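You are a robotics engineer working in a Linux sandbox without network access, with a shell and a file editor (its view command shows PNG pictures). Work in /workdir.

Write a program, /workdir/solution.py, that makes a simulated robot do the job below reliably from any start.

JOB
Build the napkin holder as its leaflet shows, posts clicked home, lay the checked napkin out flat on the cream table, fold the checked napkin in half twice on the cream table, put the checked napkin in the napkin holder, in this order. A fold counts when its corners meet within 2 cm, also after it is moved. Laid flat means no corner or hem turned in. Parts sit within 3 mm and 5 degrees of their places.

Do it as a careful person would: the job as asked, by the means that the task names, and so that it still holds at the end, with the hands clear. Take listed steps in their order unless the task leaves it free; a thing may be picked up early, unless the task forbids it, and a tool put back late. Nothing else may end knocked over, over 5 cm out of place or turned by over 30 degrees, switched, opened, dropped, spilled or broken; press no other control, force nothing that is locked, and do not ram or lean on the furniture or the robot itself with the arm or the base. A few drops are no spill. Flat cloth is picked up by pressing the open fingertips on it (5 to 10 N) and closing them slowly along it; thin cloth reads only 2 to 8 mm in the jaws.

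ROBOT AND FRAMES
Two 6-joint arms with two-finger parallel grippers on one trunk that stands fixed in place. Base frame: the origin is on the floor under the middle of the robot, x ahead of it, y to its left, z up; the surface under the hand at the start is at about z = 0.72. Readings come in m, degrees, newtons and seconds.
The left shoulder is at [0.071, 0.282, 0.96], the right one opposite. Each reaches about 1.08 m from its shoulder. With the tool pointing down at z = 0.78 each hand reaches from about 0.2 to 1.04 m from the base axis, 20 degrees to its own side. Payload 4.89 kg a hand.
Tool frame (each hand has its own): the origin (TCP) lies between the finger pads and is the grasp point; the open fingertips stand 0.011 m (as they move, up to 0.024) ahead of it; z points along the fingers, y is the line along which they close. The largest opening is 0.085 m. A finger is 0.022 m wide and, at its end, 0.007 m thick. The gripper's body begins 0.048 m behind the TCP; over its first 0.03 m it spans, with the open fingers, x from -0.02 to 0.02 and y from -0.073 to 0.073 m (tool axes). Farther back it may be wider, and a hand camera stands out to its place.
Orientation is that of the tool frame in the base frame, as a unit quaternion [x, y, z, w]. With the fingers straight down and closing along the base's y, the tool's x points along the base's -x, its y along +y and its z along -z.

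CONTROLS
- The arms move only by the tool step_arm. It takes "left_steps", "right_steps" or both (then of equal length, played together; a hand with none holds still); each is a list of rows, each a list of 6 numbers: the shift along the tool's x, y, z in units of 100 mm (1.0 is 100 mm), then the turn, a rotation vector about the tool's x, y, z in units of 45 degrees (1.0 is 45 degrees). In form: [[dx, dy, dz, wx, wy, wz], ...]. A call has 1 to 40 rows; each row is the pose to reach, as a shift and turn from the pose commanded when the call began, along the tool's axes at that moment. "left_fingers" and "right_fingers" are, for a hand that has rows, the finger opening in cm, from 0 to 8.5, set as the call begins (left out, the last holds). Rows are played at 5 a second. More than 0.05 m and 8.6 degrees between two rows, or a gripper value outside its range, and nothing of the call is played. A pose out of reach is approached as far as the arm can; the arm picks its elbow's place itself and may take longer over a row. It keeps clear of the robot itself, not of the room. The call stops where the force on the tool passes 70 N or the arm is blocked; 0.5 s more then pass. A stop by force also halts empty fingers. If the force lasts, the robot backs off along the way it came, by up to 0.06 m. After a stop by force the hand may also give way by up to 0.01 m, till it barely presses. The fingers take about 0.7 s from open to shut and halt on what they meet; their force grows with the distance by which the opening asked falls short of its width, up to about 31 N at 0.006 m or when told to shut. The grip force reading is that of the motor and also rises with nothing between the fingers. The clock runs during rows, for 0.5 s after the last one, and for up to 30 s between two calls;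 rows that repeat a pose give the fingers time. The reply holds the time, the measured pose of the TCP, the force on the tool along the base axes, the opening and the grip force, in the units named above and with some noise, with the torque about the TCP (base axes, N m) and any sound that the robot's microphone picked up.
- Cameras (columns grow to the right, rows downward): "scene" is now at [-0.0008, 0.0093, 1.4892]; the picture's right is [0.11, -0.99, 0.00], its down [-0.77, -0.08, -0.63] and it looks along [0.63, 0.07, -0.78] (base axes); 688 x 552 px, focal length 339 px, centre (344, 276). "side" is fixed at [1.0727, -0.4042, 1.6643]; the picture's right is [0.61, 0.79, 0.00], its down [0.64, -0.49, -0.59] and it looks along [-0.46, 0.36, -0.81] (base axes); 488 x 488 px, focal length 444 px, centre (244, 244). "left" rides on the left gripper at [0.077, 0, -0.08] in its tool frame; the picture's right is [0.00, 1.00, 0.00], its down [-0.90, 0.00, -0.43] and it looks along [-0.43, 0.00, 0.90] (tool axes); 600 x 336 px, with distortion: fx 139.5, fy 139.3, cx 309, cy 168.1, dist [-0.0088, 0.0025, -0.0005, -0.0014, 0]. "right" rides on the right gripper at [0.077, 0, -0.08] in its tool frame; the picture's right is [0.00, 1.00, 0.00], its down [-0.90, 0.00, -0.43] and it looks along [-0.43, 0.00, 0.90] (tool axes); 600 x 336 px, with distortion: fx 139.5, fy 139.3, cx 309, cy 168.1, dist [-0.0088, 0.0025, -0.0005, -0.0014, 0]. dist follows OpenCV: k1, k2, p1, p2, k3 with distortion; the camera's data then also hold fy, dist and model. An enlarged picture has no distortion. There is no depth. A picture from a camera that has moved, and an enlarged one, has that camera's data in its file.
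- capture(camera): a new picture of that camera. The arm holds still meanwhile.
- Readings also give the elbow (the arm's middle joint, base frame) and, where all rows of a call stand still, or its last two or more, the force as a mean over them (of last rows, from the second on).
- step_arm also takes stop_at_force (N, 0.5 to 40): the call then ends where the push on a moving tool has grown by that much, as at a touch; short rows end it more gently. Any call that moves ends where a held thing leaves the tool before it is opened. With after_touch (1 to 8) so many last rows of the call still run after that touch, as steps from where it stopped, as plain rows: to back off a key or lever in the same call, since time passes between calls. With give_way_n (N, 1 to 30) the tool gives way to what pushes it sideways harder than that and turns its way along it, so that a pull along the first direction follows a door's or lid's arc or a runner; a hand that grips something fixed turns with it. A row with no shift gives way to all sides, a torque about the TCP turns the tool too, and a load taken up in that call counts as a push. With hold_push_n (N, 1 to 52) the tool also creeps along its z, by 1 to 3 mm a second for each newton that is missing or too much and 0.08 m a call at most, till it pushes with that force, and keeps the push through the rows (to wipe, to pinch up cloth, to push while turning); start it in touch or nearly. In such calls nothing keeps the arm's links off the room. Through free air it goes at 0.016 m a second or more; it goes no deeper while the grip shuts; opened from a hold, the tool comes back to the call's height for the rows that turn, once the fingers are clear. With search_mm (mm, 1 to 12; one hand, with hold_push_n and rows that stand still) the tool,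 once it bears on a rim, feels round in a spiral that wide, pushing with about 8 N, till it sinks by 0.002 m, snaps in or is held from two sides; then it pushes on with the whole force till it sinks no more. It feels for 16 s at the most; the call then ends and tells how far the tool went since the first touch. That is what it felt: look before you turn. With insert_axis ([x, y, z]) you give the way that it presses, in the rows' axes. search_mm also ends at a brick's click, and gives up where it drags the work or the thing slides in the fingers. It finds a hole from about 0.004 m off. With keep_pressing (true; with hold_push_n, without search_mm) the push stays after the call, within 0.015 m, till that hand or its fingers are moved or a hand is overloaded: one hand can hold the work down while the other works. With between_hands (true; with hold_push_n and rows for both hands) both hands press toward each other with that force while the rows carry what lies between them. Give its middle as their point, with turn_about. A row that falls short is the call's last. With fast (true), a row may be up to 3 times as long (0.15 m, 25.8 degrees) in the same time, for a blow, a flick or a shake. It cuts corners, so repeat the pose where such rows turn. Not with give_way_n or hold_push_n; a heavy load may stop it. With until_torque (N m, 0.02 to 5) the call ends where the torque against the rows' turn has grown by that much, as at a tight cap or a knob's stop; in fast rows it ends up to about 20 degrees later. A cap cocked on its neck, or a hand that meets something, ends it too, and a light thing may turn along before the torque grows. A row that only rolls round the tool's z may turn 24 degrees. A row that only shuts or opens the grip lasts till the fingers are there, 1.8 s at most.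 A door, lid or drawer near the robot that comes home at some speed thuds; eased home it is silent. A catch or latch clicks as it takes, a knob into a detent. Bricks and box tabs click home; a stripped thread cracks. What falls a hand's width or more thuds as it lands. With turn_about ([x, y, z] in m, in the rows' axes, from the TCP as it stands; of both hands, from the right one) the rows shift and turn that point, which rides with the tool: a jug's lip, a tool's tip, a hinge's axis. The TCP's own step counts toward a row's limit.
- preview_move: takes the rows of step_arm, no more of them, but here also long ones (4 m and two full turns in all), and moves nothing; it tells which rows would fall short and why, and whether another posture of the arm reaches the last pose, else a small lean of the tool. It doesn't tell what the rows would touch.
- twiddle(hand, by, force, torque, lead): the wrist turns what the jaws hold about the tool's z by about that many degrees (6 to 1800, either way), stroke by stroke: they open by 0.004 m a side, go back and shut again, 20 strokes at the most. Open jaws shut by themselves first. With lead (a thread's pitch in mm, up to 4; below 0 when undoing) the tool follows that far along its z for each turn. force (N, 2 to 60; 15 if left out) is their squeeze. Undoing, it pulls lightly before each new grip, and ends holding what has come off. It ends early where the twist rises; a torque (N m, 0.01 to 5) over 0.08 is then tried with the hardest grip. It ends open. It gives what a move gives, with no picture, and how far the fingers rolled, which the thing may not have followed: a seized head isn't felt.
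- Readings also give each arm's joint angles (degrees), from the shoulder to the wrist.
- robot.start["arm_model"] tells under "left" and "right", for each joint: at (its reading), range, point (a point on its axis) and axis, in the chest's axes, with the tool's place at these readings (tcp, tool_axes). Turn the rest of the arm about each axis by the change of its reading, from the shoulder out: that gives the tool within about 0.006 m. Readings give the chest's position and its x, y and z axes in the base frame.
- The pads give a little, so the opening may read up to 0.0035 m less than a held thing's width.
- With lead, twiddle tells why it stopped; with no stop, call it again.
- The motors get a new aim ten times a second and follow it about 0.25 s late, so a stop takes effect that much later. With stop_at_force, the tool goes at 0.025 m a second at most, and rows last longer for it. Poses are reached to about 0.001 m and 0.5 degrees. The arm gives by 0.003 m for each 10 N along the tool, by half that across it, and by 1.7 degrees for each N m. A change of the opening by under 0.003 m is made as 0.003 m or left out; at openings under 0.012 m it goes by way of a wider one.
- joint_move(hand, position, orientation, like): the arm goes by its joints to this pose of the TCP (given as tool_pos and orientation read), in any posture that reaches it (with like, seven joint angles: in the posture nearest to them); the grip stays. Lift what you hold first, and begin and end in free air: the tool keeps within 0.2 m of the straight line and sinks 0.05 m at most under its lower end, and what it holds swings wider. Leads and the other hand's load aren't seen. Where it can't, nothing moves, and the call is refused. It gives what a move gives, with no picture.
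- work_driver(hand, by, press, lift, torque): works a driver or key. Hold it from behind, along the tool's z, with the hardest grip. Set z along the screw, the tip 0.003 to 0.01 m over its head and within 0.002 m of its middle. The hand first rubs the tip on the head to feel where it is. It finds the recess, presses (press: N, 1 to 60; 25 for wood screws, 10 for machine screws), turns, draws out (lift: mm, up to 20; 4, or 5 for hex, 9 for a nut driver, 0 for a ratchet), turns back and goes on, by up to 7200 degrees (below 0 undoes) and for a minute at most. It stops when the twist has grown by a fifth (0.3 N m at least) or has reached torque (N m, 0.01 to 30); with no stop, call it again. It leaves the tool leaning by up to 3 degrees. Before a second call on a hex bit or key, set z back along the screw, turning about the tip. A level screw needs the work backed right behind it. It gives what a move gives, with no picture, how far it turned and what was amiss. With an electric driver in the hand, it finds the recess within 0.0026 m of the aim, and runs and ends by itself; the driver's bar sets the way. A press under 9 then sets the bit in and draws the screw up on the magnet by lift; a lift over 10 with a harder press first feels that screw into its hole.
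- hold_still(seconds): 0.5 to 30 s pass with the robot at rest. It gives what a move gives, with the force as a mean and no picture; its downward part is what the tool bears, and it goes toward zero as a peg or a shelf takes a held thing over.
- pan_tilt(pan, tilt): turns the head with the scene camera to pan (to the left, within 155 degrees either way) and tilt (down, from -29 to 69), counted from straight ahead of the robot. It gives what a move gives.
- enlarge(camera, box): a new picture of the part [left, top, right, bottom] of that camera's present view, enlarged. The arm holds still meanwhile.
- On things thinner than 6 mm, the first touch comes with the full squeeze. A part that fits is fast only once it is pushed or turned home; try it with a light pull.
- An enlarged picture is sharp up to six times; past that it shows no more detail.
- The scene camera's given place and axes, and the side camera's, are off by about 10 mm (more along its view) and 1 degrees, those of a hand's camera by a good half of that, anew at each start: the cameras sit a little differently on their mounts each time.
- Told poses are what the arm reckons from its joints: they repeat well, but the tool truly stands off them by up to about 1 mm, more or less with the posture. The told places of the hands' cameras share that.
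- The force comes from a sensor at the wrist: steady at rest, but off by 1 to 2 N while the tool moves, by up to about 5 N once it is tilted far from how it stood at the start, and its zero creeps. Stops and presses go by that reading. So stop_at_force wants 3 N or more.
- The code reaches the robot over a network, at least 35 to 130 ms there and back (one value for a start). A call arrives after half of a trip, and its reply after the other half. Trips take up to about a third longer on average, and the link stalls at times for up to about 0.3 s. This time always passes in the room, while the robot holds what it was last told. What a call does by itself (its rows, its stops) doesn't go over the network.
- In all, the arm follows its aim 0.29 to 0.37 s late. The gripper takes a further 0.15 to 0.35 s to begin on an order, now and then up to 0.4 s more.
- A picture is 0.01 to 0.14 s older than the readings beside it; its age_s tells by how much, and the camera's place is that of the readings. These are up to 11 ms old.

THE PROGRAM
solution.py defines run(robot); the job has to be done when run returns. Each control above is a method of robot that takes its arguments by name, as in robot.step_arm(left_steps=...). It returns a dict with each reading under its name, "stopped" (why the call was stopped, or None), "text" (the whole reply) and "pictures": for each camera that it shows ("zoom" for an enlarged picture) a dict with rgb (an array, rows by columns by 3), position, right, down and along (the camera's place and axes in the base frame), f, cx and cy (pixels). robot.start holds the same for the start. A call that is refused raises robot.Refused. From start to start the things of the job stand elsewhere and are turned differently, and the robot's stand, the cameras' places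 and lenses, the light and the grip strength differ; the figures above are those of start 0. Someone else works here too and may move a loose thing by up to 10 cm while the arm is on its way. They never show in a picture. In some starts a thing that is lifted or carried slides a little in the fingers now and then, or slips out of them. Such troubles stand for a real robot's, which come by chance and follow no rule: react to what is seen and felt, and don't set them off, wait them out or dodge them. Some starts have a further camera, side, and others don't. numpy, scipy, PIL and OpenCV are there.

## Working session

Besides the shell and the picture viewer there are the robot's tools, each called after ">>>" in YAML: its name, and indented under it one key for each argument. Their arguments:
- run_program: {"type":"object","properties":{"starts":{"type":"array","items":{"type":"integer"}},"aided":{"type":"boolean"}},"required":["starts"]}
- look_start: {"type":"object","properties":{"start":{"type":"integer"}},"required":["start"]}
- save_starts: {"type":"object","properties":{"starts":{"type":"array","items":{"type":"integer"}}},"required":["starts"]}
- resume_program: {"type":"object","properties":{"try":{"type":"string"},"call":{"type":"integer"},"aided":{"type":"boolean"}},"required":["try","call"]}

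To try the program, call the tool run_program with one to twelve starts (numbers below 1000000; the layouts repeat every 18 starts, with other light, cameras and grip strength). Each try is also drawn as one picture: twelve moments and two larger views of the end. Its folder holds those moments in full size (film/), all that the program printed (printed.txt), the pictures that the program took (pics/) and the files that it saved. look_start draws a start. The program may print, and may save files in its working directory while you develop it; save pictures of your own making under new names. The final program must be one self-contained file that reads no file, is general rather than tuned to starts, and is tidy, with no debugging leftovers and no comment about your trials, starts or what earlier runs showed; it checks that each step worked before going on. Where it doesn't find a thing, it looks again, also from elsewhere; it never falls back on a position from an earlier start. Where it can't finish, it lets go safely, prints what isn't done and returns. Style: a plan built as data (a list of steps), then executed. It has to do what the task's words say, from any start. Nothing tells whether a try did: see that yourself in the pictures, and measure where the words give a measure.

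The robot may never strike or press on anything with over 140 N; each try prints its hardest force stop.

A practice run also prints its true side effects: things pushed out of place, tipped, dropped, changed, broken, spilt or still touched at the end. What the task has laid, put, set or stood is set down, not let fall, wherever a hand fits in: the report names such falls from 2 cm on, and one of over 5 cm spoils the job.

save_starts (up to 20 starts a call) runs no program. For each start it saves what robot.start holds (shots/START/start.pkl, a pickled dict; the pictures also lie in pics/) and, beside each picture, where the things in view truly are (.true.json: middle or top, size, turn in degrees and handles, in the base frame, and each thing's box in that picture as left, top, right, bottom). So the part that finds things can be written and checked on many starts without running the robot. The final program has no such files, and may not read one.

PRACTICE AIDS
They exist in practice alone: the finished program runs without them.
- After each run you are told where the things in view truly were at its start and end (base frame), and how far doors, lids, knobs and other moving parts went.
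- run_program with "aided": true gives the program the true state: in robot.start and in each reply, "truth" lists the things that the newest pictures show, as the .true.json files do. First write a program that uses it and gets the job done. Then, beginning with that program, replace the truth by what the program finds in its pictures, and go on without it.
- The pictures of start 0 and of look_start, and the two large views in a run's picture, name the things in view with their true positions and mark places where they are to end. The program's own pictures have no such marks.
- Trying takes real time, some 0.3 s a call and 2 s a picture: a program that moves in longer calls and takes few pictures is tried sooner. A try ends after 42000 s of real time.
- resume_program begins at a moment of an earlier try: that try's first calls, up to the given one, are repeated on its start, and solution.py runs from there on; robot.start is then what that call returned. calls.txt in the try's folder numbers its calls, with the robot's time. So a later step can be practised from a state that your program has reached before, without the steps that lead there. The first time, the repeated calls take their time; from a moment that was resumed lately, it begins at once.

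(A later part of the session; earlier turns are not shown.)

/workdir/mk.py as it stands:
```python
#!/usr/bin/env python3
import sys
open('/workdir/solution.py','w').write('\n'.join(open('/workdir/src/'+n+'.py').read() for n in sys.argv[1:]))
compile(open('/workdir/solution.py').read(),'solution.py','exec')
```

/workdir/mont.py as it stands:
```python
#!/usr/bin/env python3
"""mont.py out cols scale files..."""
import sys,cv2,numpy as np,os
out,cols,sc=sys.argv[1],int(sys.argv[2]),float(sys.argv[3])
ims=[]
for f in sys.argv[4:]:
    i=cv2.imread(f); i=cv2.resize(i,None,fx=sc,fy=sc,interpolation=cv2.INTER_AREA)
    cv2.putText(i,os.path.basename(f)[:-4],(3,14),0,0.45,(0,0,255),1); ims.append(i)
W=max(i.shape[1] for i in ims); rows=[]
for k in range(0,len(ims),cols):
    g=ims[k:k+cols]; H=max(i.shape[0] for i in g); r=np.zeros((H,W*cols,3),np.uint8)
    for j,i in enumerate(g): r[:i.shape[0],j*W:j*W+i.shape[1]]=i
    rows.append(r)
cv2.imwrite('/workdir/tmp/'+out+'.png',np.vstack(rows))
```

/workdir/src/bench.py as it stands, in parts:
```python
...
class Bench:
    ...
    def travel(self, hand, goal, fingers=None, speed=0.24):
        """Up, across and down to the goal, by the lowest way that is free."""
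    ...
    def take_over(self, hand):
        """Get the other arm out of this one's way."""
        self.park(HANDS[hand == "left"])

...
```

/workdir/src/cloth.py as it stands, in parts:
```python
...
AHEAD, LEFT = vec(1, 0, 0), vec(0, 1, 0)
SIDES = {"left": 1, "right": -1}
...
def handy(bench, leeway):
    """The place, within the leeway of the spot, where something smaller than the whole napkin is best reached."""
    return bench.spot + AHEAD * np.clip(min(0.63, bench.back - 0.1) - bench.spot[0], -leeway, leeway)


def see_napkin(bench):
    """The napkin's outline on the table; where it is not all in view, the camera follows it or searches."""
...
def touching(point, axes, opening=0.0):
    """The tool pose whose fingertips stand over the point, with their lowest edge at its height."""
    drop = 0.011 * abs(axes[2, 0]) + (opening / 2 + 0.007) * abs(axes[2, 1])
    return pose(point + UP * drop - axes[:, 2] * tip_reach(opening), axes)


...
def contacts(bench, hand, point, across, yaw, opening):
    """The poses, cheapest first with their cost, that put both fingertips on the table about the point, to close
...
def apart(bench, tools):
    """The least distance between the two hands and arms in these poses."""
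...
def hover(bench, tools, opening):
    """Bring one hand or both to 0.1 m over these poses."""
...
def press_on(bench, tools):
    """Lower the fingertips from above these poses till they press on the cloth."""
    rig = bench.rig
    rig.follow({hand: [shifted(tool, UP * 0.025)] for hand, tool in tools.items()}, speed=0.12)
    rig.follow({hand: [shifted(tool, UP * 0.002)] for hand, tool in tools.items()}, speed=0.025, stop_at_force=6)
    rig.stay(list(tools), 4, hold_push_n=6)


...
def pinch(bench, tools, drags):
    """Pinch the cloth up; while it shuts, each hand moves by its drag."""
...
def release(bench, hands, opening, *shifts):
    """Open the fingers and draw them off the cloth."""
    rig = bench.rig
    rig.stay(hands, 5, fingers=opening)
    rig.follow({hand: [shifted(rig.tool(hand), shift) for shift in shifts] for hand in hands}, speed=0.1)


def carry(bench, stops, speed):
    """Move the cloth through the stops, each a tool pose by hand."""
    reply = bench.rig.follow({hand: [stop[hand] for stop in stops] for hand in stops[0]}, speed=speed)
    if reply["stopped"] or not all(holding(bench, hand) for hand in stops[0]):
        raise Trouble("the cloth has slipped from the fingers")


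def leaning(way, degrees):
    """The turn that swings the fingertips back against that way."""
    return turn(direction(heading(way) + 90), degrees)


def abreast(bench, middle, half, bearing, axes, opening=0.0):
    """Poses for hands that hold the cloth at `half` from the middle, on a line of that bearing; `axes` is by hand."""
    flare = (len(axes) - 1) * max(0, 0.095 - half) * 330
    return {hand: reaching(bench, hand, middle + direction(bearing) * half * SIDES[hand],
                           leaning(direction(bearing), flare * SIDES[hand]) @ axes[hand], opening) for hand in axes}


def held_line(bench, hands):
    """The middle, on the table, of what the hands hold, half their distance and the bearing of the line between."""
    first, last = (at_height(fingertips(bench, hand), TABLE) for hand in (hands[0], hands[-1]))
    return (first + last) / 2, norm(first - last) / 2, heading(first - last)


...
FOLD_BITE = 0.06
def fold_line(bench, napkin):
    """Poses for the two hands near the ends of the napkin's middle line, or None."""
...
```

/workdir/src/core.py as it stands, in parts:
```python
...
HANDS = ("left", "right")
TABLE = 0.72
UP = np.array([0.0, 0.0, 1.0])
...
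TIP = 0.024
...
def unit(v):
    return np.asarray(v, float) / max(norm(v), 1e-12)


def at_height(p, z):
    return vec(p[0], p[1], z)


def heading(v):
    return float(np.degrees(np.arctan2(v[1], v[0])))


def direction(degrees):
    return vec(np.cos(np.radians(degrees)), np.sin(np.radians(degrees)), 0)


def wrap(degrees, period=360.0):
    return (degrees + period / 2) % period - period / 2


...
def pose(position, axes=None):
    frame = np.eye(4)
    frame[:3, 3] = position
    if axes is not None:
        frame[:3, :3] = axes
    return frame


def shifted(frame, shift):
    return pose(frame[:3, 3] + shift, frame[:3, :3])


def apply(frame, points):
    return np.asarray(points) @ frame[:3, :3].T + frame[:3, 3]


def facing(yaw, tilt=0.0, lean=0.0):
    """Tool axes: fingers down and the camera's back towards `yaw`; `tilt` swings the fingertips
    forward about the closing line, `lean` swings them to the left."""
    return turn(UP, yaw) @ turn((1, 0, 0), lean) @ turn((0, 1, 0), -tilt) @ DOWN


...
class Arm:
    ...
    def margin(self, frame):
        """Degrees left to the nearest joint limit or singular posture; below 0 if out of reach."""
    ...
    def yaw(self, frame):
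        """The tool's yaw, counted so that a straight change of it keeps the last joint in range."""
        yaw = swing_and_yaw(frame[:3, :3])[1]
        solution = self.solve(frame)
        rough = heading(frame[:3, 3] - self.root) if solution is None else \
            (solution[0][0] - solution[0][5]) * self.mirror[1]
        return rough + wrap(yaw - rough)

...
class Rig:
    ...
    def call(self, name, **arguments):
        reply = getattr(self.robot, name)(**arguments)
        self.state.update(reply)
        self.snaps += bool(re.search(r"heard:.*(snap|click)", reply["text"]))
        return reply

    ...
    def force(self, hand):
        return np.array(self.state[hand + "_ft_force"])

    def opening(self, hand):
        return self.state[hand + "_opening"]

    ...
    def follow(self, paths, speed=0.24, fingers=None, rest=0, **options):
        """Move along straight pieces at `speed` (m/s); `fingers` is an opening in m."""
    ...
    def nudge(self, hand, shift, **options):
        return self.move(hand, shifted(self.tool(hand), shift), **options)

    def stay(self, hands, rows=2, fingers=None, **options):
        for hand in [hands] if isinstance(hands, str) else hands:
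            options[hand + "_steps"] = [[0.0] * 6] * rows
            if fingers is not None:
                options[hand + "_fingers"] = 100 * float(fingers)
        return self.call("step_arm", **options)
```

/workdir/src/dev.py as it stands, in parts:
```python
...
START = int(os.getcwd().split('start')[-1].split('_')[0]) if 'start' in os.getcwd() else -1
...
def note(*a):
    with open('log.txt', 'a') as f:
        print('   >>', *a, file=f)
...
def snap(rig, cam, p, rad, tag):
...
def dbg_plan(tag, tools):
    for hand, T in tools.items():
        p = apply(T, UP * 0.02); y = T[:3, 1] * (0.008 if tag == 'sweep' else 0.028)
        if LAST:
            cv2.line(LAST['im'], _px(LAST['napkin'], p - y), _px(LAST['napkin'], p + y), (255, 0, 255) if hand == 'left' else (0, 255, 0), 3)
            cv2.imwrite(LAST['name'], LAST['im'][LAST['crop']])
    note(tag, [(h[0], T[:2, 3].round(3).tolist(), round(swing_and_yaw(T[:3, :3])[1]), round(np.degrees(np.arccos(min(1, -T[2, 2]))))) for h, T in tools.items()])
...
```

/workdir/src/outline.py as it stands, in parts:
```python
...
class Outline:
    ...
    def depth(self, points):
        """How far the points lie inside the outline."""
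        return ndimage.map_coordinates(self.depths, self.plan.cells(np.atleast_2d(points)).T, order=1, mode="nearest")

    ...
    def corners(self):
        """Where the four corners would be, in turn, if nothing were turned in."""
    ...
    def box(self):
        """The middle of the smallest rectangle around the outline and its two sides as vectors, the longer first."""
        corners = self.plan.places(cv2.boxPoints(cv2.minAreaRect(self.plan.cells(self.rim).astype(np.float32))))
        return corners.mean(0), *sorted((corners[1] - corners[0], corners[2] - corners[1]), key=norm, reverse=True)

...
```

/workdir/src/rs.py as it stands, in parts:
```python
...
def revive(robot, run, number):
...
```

>>> resume_program:
  try: "032_start28"
  call: 514

```text
start 28: the program ran to its end; ended at 1146 s after 29 calls; force stops 0; side effects: nh napkin is still touched; picture: runs/041_start28/film.png
truly, at the start (base frame, m): oak slat middle [0.68, -0.293, 0.736], turned -88.0 degrees; oak slat middle [0.626, -0.261, 0.736], turned -96.0 degrees; oak slat middle [0.819, -0.468, 0.736], turned -6.0 degrees; oak slat middle [0.829, -0.65, 0.736], turned -43.0 degrees; grooved post middle [0.691, -0.556, 0.735], turned -12.0 degrees; grooved post middle [0.809, -0.534, 0.735], turned -86.0 degrees; grooved post middle [0.64, -0.457, 0.735], turned 176.0 degrees; grooved post middle [0.655, -0.703, 0.735], turned 157.0 degrees; checked napkin middle [0.83, 0.104, 0.741], its own corners [[0.788, 0.104, 0.735], [0.884, 0.021, 0.722], [0.775, 0.104, 0.765], [0.743, 0.212, 0.721]], 16% lying open; cream table top [0.935, -0.62, 0.72], turned -90.0 degrees; napkin holder top [0.84, -0.305, 0.732], turned -90.0 degrees
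truly, at the end (base frame, m): oak slat middle [0.839, -0.499, 0.76], turned 1.0 degrees; oak slat middle [0.837, -0.278, 0.76], turned 1.0 degrees; oak slat middle [0.948, -0.386, 0.76], turned -89.0 degrees; oak slat middle [0.729, -0.389, 0.76], turned -89.0 degrees; grooved post middle [0.73, -0.5, 0.756], turned -89.0 degrees; grooved post middle [0.95, -0.497, 0.756], turned -179.0 degrees; grooved post middle [0.948, -0.277, 0.756], turned -179.0 degrees; grooved post middle [0.728, -0.28, 0.756], turned 90.0 degrees; checked napkin middle [0.801, -0.009, 0.733], its own corners [[0.922, 0.164, 0.725], [0.668, 0.144, 0.737], [0.679, -0.18, 0.721], [0.932, -0.168, 0.721]], 76% lying open; cream table top [0.935, -0.62, 0.72], turned -90.0 degrees; napkin holder top [0.839, -0.388, 0.732], turned -89.0 degrees; napkin holder middle [0.839, -0.388, 0.73], turned -89.0 degrees; brass hinge middle [0.722, 0.51, 0.769], turned -90.0 degrees; shutter rail middle [0.875, 0.51, 0.816], turned -90.0 degrees; fittings block middle [0.75, 0.55, 0.74], turned -90.0 degrees; napkin holder leaflet middle [1.095, -0.474, 0.853], turned -93.0 degrees
```

```bash
cd /workdir && r=$(ls -d runs/[0-9]* | tail -1); grep step_arm $r/log.txt | tail -8 | cut -c1-330; ./mont.py out 6 0.85 $r/s*l_*.png $r/s*r_*.png
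```

```text
#8 t=1128.2 real=22 step_arm {'left_steps': 4, 'right_steps': 4} | l [0.7943, 0.1266, 0.7647] F[-0.4, 0.6, 0.9] o=0.0605 g=0.1 | r [0.8074, -0.1433, 0.7641] F[0.4, 0.2, -0.1] o=0.0605 g=0.1 
#9 t=1129.9 real=25 step_arm {'stop_at_force': 6, 'left_steps': 5, 'right_steps': 5} | l [0.7943, 0.1267, 0.7404] F[-0.3, 0.6, 0.8] o=0.0605 g=0.1 | r [0.8062, -0.1436, 0.7415] F[0.3, 0.6, 0.0] o=0.0605 g=0.1 
#10 t=1131.4 real=30 step_arm {'hold_push_n': 6, 'left_steps': 4, 'right_steps': 4} | l [0.7947, 0.1268, 0.7396] F[-0.9, 1.4, 6.0] o=0.0608 g=1.8 | r [0.8065, -0.1443, 0.7398] F[-0.4, 0.4, 7.5] o=0.0608 g=1.9 
#13 t=1133.3 real=38 step_arm {'hold_push_n': 6, 'left_steps': 2, 'left_fingers': 5.0, 'right_steps': 2, 'right_fingers': 5.0} | l [0.7952, 0.1265, 0.7418] F[-1.4, 1.0, 6.3] o=0.0496 g=1.6 | r [0.8064, -0.144, 0.7418] F[1.1, 0.5, 5.5] o=0.0493 g=1.1 
#16 t=1135.4 real=46 step_arm {'hold_push_n': 6, 'left_steps': 2, 'left_fingers': 3.5000000000000004, 'right_steps': 2, 'right_fingers': 3.5000000000000004} | l [0.7948, 0.1264, 0.7441] F[0.2, 0.7, 5.4] o=0.0323 g=0.2 | r [0.8067, -0.1438, 0.7443] F[0.2, 0.8, 5.6] o=0.0323 g=0.7 
#19 t=1137.5 real=56 step_arm {'hold_push_n': 6, 'left_steps': 2, 'left_fingers': 2.0, 'right_steps': 2, 'right_fingers': 2.0} | l [0.7949, 0.1259, 0.7451] F[0.0, 0.8, 5.3] o=0.0176 g=0.7 | r [0.8069, -0.1439, 0.7451] F[0.8, 0.9, 5.8] o=0.0179 g=0.0 
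#22 t=1143.6 real=92 step_arm {'hold_push_n': 6, 'left_steps': 2, 'left_fingers': 0.0, 'right_steps': 2, 'right_fingers': 0.0} | l [0.7949, 0.1258, 0.745] F[0.0, 0.5, 6.7] o=0.0045 g=3.1 | r [0.8069, -0.1436, 0.7449] F[-0.8, 0.3, 5.9] o=0.0019 g=18.9 
#25 t=1145.6 real=106 step_arm {'left_steps': 2, 'right_steps': 2} | l [0.7945, 0.1262, 0.7814] F[-0.7, 0.9, 0.1] o=0.0024 g=27.3 | r [0.8057, -0.1444, 0.7812] F[0.3, 0.7, -0.3] o=0.0019 g=18.6 
```

View /workdir/tmp/out.png

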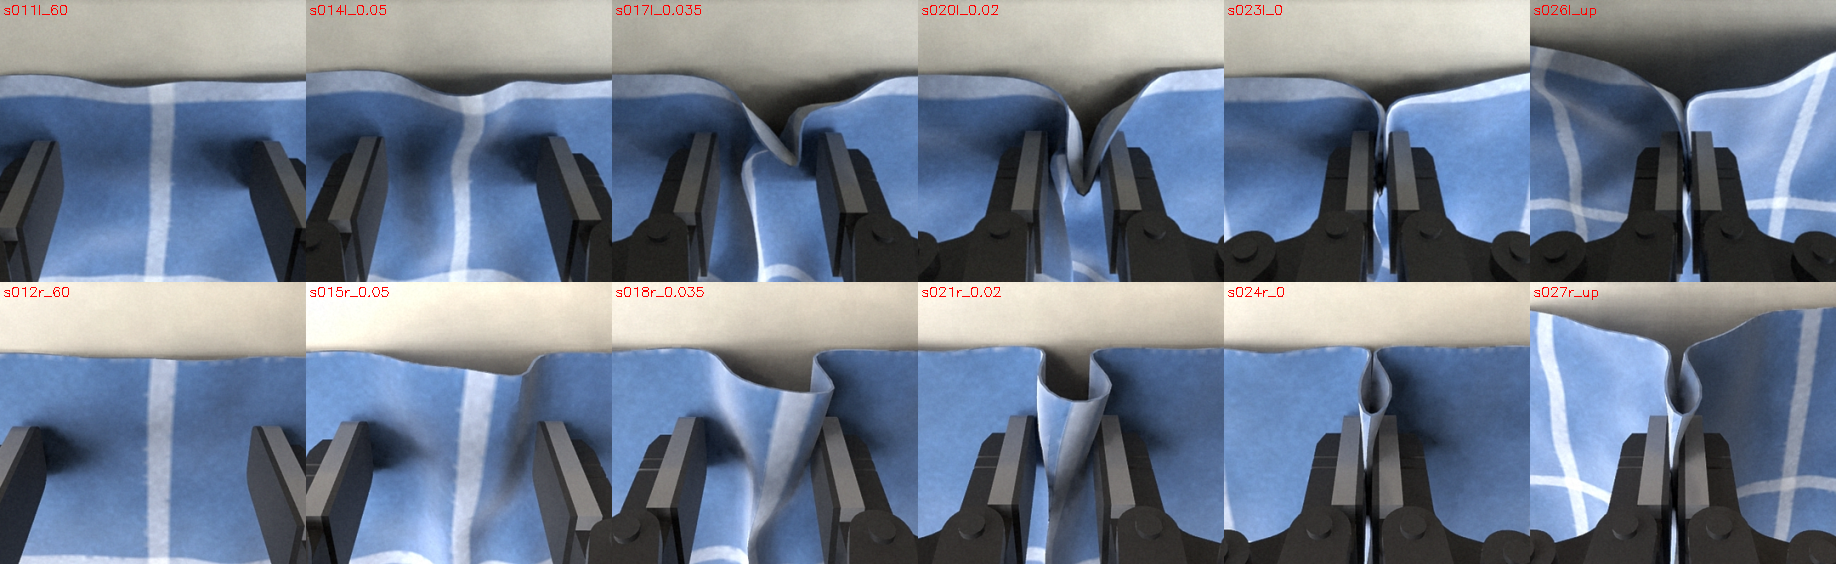

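```bash
cd /workdir
cat > src/e22.py <<'E'
def shots(bench, tag, hands=HANDS, box=(235, 120, 385, 260)):
    for h in hands:
        pic = bench.rig.call('enlarge', camera=h, box=list(box))['pictures']['zoom']
        cv2.imwrite(f's{bench.rig.n:03d}{h[0]}_{tag}.png', pic['rgb'][:, 100:-100, ::-1])
def tight(bench, hands):
    for _ in range(4):
        if all(bench.rig.state[h + '_gripper_force'] > 12 for h in hands): break
        bench.rig.stay(hands, 2, hold_push_n=6)
    note('tight', [(bench.rig.opening(h), bench.rig.state[h + '_gripper_force']) for h in hands])
def reset(bench, napkin, corner, hand):
    rig = bench.rig; out = unit(corner - napkin.corners.mean(0))
    point = corner - out * (0.014 + 0.0275)
    tool = contacts(bench, hand, point, out, 0, 0.055)[0][1]
    dbg_plan('reset', {hand: tool})
    bench.take_over(hand); bench.travel(hand, shifted(tool, UP * 0.06), fingers=0.055)
    press_on(bench, {hand: tool})
    rig.nudge(hand, -out * 0.021, speed=0.015, fingers=0.013, hold_push_n=6)
    shots(bench, 'arch', [hand])
    rig.nudge(hand, out * 0.0355, speed=0.015, fingers=0.084, hold_push_n=6)
    rig.nudge(hand, UP * 0.06, speed=0.12)
def fold1(bench, napkin, offset=0.005):
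    rig = bench.rig; way = -AHEAD
    tools = {h: shifted(t, -way * offset) for h, t in fold_line(bench, napkin).items()}; hands = list(tools)
    middle = handy(bench, 0.06) + AHEAD * 0.02
    dbg_plan('fold', tools)
    hover(bench, tools, FOLD_BITE)
    pinch(bench, tools, {hand: np.zeros(3) for hand in hands}); tight(bench, hands)
    start, half, bearing = held_line(bench, hands)
    yaws = {hand: rig.arms[hand].yaw(tools[hand]) for hand in hands}
    carry(bench, [abreast(bench, start + UP * 0.18, half, bearing, {hand: facing(yaw) for hand, yaw in yaws.items()})], 0.12)
    rig.follow({hand: [shifted(rig.tool(hand), direction(bearing) * side * 0.012)] for hand, side in SIDES.items()}, speed=0.02, stop_at_force=3)
    note('half', half, held_line(bench, hands)[1]); half = held_line(bench, hands)[1]
    snap(rig, 'scene', start + UP * 0.1, 0.2, 'hang')
    axes = {hand: facing(yaw + wrap(heading(way) + 90 - yaw, 180)) for hand, yaw in yaws.items()}
    carry(bench, [abreast(bench, middle + way * s + UP * z, half, 90, {hand: leaning(way, lean) @ axes[hand] for hand in hands}) for s, z, lean in SHALLOW], 0.1)
    release(bench, hands, 0.02, way * 0.035 + UP * 0.02, way * 0.05 + UP * 0.1)
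    bench.napkin = middle
    return see_napkin(bench)
def fold2(bench, napkin, tilt=15):
    rig = bench.rig
    middle, long, short = napkin.box(); out = unit(short) * np.sign(short[0]); way = -LEFT
    def rim(d):
        s = np.arange(0, 0.15, 0.001); return middle + d * s[np.argmax(napkin.depth(middle + np.outer(s, d)) < 0)]
    far, near = at_height(rim(out) - out * 0.005, TABLE), at_height(rim(-out) + out * 0.008, TABLE)
    def tool(p, d, t=tilt):
        axes = facing(heading(-d), t)
        return touching(p - d * 0.011 * np.cos(np.radians(t)), axes, FOLD_BITE)
    options = []
    for a, b in (HANDS, HANDS[::-1]):
        tools = {a: tool(far, out), b: tool(near, -out)}
        options.append((apart(bench, tools), [round(rig.arms[h].margin(t)) for h, t in tools.items()], a, tools))
    note('options', [o[:3] for o in options])
    _, _, first, tools = max(options, key=lambda o: o[0] + min(0, min(o[1]) - 8))
    tools = {h: tools[h] for h in HANDS}; hands = list(HANDS)
    dbg_plan('fold', tools)
    hover(bench, tools, FOLD_BITE)
    press_on(bench, tools); shots(bench, 'on')
    rig.stay(hands, 2, fingers=0, hold_push_n=6); tight(bench, hands)
    start = held_line(bench, hands)[0]; here = {h: rig.tool(h) for h in hands}
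    shots(bench, 'shut')
    carry(bench, [{h: shifted(here[h], UP * 0.18) for h in hands}], 0.1)
    shots(bench, 'up'); snap(rig, 'scene', start + UP * 0.1, 0.2, 'hang')
    def stop(s, z, lean):
        return {h: pose(fingertips0[h] + way * s + UP * z, leaning(way, lean)) @ shifted(here[h], -fingertips0[h]) for h in hands}
    fingertips0 = {h: apply(here[h], UP * TIP) for h in hands}
    carry(bench, [stop(s + 0.04, z, lean) for s, z, lean in SHALLOW], 0.1)
    release(bench, hands, 0.02, way * 0.035 + UP * 0.02, way * 0.05 + UP * 0.1)
    for h in hands: rig.nudge(h, LEFT * SIDES[h] * 0.05 + UP * 0.05 + out * (0.05 if h == first else -0.05))
    bench.napkin = start + way * 0.04
    return see_napkin(bench)
SHALLOW = ((-0.2, 0.18, 0), (-0.185, 0.15, 0), (-0.065, 0.112, 0), (0.02, 0.028, 20), (0.05, 0.008, 35))
def run(robot):
    bench = revive(robot, *{28: ('032_start28', 74), 32: ('032_start32', 72)}[START])
    napkin = see_napkin(bench)
    for c in napkin.corners:
        if c[1] > napkin.middle[1]: reset(bench, napkin, c, 'left')
    napkin = see_napkin(bench)
    napkin = fold1(bench, napkin)
    fold2(bench, napkin)
E
./mk.py core eye fit find outline bench build cloth dev rs e22; cat mock.py | head -70
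```

```text
"""offline kinematic mock of the cloth stage, for all layouts"""
import sys,os,pickle,time,traceback
sys.path.insert(0,'/workdir'); import lib
os.chdir('/workdir/tmp/mock')
g=lib.load('core','eye','fit','find','outline','bench','build','cloth','dev','main'); globals().update(g)
BASES={0:(.67,.046),1:(.79,.045),2:(.84,.045),3:(.69,.045),4:(.59,-.355),5:(.74,-.005),6:(.64,-.105),7:(.44,-.105),8:(.69,-.055),9:(.49,.145),10:(.84,-.305),11:(.84,-.205),13:(.89,.045),14:(.59,-.455),15:(.84,-.055),16:(.54,-.005)}
class Robot:
    class Refused(Exception): pass
    def __init__(s,n):
        s.start=pickle.load(open(f'/workdir/shots/{n}/start.pkl','rb')); s.base=vec(*BASES[n],TABLE); s.holder=s.base.copy()
        s.T={h:pose(s.start[h+'_tool_pos'],Rotation.from_quat(s.start[h+'_orientation']).as_matrix()) for h in HANDS}; s.o={h:.085 for h in HANDS}; s.t=0
        s.mount={h:np.linalg.inv(s.T[h])@camera_frame(s.start['pictures'][h]) for h in HANDS}
        s.cloth=(s.base+(0,.4,0),20,.17,.13,0); s.bad=[]; s.minapart=1
    def reply(s,**k):
        r=dict(t=s.t,text='',stopped=None,**k)
        for h in HANDS: r.update({h+'_tool_pos':s.T[h][:3,3].copy(),h+'_orientation':Rotation.from_matrix(s.T[h][:3,:3]).as_quat(),h+'_opening':s.o[h],h+'_ft_force':[0,0,0],h+'_gripper_force':0})
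        return r
    def step_arm(s,**k):
        T0={h:s.T[h].copy() for h in HANDS}; n=max(len(k.get(h+'_steps',[])) for h in HANDS)
        for i in range(n):
            for h in HANDS:
                if h+'_steps' not in k: continue
                r=np.array(k[h+'_steps'][i]); T=T0[h]@pose(r[:3]/10,rotation(r[3:]*np.pi/4)); d,a=gap_between(s.T[h],T)
                if d>.05 or a>8.6: s.bad.append(('row',h,round(d,3),round(a,1)))
                s.T[h]=T; m=s.bench.rig.arms[h].margin(T)
                if m<2: s.bad.append((s.stage,h,T[:3,3].round(2).tolist(),round(m)))
                else:
                    b=hand_balls(round(s.o[h],3)).copy(); b[:,:3]=apply(T,b[:,:3]); rr=room_around(b,s.bench.blocks()[1:])
                    if rr<0.002: s.bad.append((s.stage,h,'room',T[:3,3].round(2).tolist(),round(rr,3)))
            if all(s.bench.rig.arms[h].solve(s.T[h]) is not None for h in HANDS):
                a=apart(s.bench,s.T)
                if a<0.005: s.bad.append((s.stage,'apart',round(a,3)))
            if k.get('stop_at_force')==3 and 'left_steps' in k and norm((s.T['left']-s.T['right'])[:3,3])>.235: break
        for h in HANDS:
            if h+'_fingers' in k: s.o[h]=max(k[h+'_fingers']/100,.002)
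        s.t+=n/5+.6
        return s.reply()
    def enlarge(s,camera,box):
        C=s.T[camera]@s.mount[camera]; l,t,r,b=box; z=min(600/(r-l),332/(b-t)); f=139.5*z; cx=300-((l+r)/2-309)*z; cy=166-((t+b)/2-168)*z
        u,v=np.meshgrid(np.arange(600)+.5,np.arange(332)+.5); d=np.dstack([(u-cx)/f,(v-cy)/f,np.ones_like(u)])@C[:3,:3].T
        P=C[:3,3]+d*((TABLE-C[2,3])/np.minimum(d[...,2],-1e-3))[...,None]; Q=P-s.base
        im=np.zeros((332,600,3))+(90,60,30); im[(Q[...,0]>-.245)&(Q[...,0]<.435)&(Q[...,1]<.66)]=(220,200,170)
        im[(Q[...,0]>.15)&(Q[...,1]<.05)&(Q[...,1]>-.4)]=(200,200,205); im[(abs(Q[...,1]+.72)<.13)&(abs(Q[...,0])<.1)]=(200,60,50)
        im[np.abs(P-s.bench.holder[:3,3])[...,:2].max(-1)<.127]=(80,75,72)
        c,yaw,a,b,cut=s.cloth; L=(P-c)@turn(UP,yaw); m=(abs(L[...,0])<a/2)&(abs(L[...,1])<b/2)&(L[...,0]+L[...,1]<(a+b)/2-cut)
        im[m]=(70,110,170); im[m&((abs(wrap(L[...,0],.082))<.003)|(abs(wrap(L[...,1],.082))<.003))]=(205,200,215)
        return s.reply(pictures={'zoom':dict(rgb=im.astype(np.uint8),position=C[:3,3],right=C[:3,0],down=C[:3,1],along=C[:3,2],f=f,cx=cx,cy=cy)})
def test(n):
    r=Robot(n); b=r.bench=Bench(r); B=r.base; open('log.txt','w')
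    b.holder=pose(B+UP*.012); b.fitted={s:(POST if s[0]=='post' else SLAT) for s in SEATS}; b.back=B[0]+.147
    b.table=np.array([B+vec(x,y,0) for x,y in((-.245,-.9),(.32,-.9),(.32,.66),(-.245,.66))]); b.napkin=r.cloth[0]
    for e in b.eyes.values(): e.white=np.log(vec(232,212,182))-np.log(vec(232,212,182)).mean()
    g['check_holder']=lambda *a:None
    def pull(bench,seat,shift): bench.holder=shifted(bench.holder,shift)
    g['pull_holder']=pull
    def after(name,f):
        o=ORIG.setdefault(name,g[name])
        def w(*a):
            r.stage=name; x=o(*a); f(*a); r.stage='after '+name; return x
        g[name]=w
    def one(*a): r.cloth=(b.napkin,35,.26,.24,0)
    def two(*a): r.cloth=(b.spot,2,.326,.326,.05)
    def sw(*a): r.cloth=r.cloth[:4]+(0,)
    def fo(bench,nap,tools,mid,way): r.cloth=(mid,0,.164,.326 if len(tools)==2 else .164,0)
    def sc(*a): r.cloth=(at_height(b.holder[:3,3],TABLE),0,.16,.16,0)
    for k,f in dict(spread_with_one_hand=one,spread_with_both_hands=two,sweep=sw,fold=fo,scoop=sc).items(): after(k,f)
    r.stage='start'; t=time.time()
    try:
        for h in HANDS: b.park(h)
        for step in PLAN[9:]: step.action(b)
```

```bash
cd /workdir && ls && ls src
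```

```text
cl.py
ds.py
last.sh
lg.py
lib.py
mk.py
mkdev.sh
mock.py
mont.py
pics
runs
shots
show.sh
solution.py
src
start0
t1.py
t2.py
t3.py
t4.py
t5.py
t6.py
t7.py
t8.py
t9.py
tmp
bench.py
build.py
cl0.py
cl1.py
cloth.py
core.py
d1.py
dev.py
dev0.py
e1.py
e10.py
e11.py
e12.py
e13.py
e14.py
e15.py
e16.py
e17.py
e18.py
e19.py
e2.py
e20.py
e21.py
e22.py
e3.py
e4.py
e5.py
e6.py
e7.py
e8.py
e9.py
eye.py
find.py
fit.py
m1.py
m2.py
main.py
outline.py
rs.py
```

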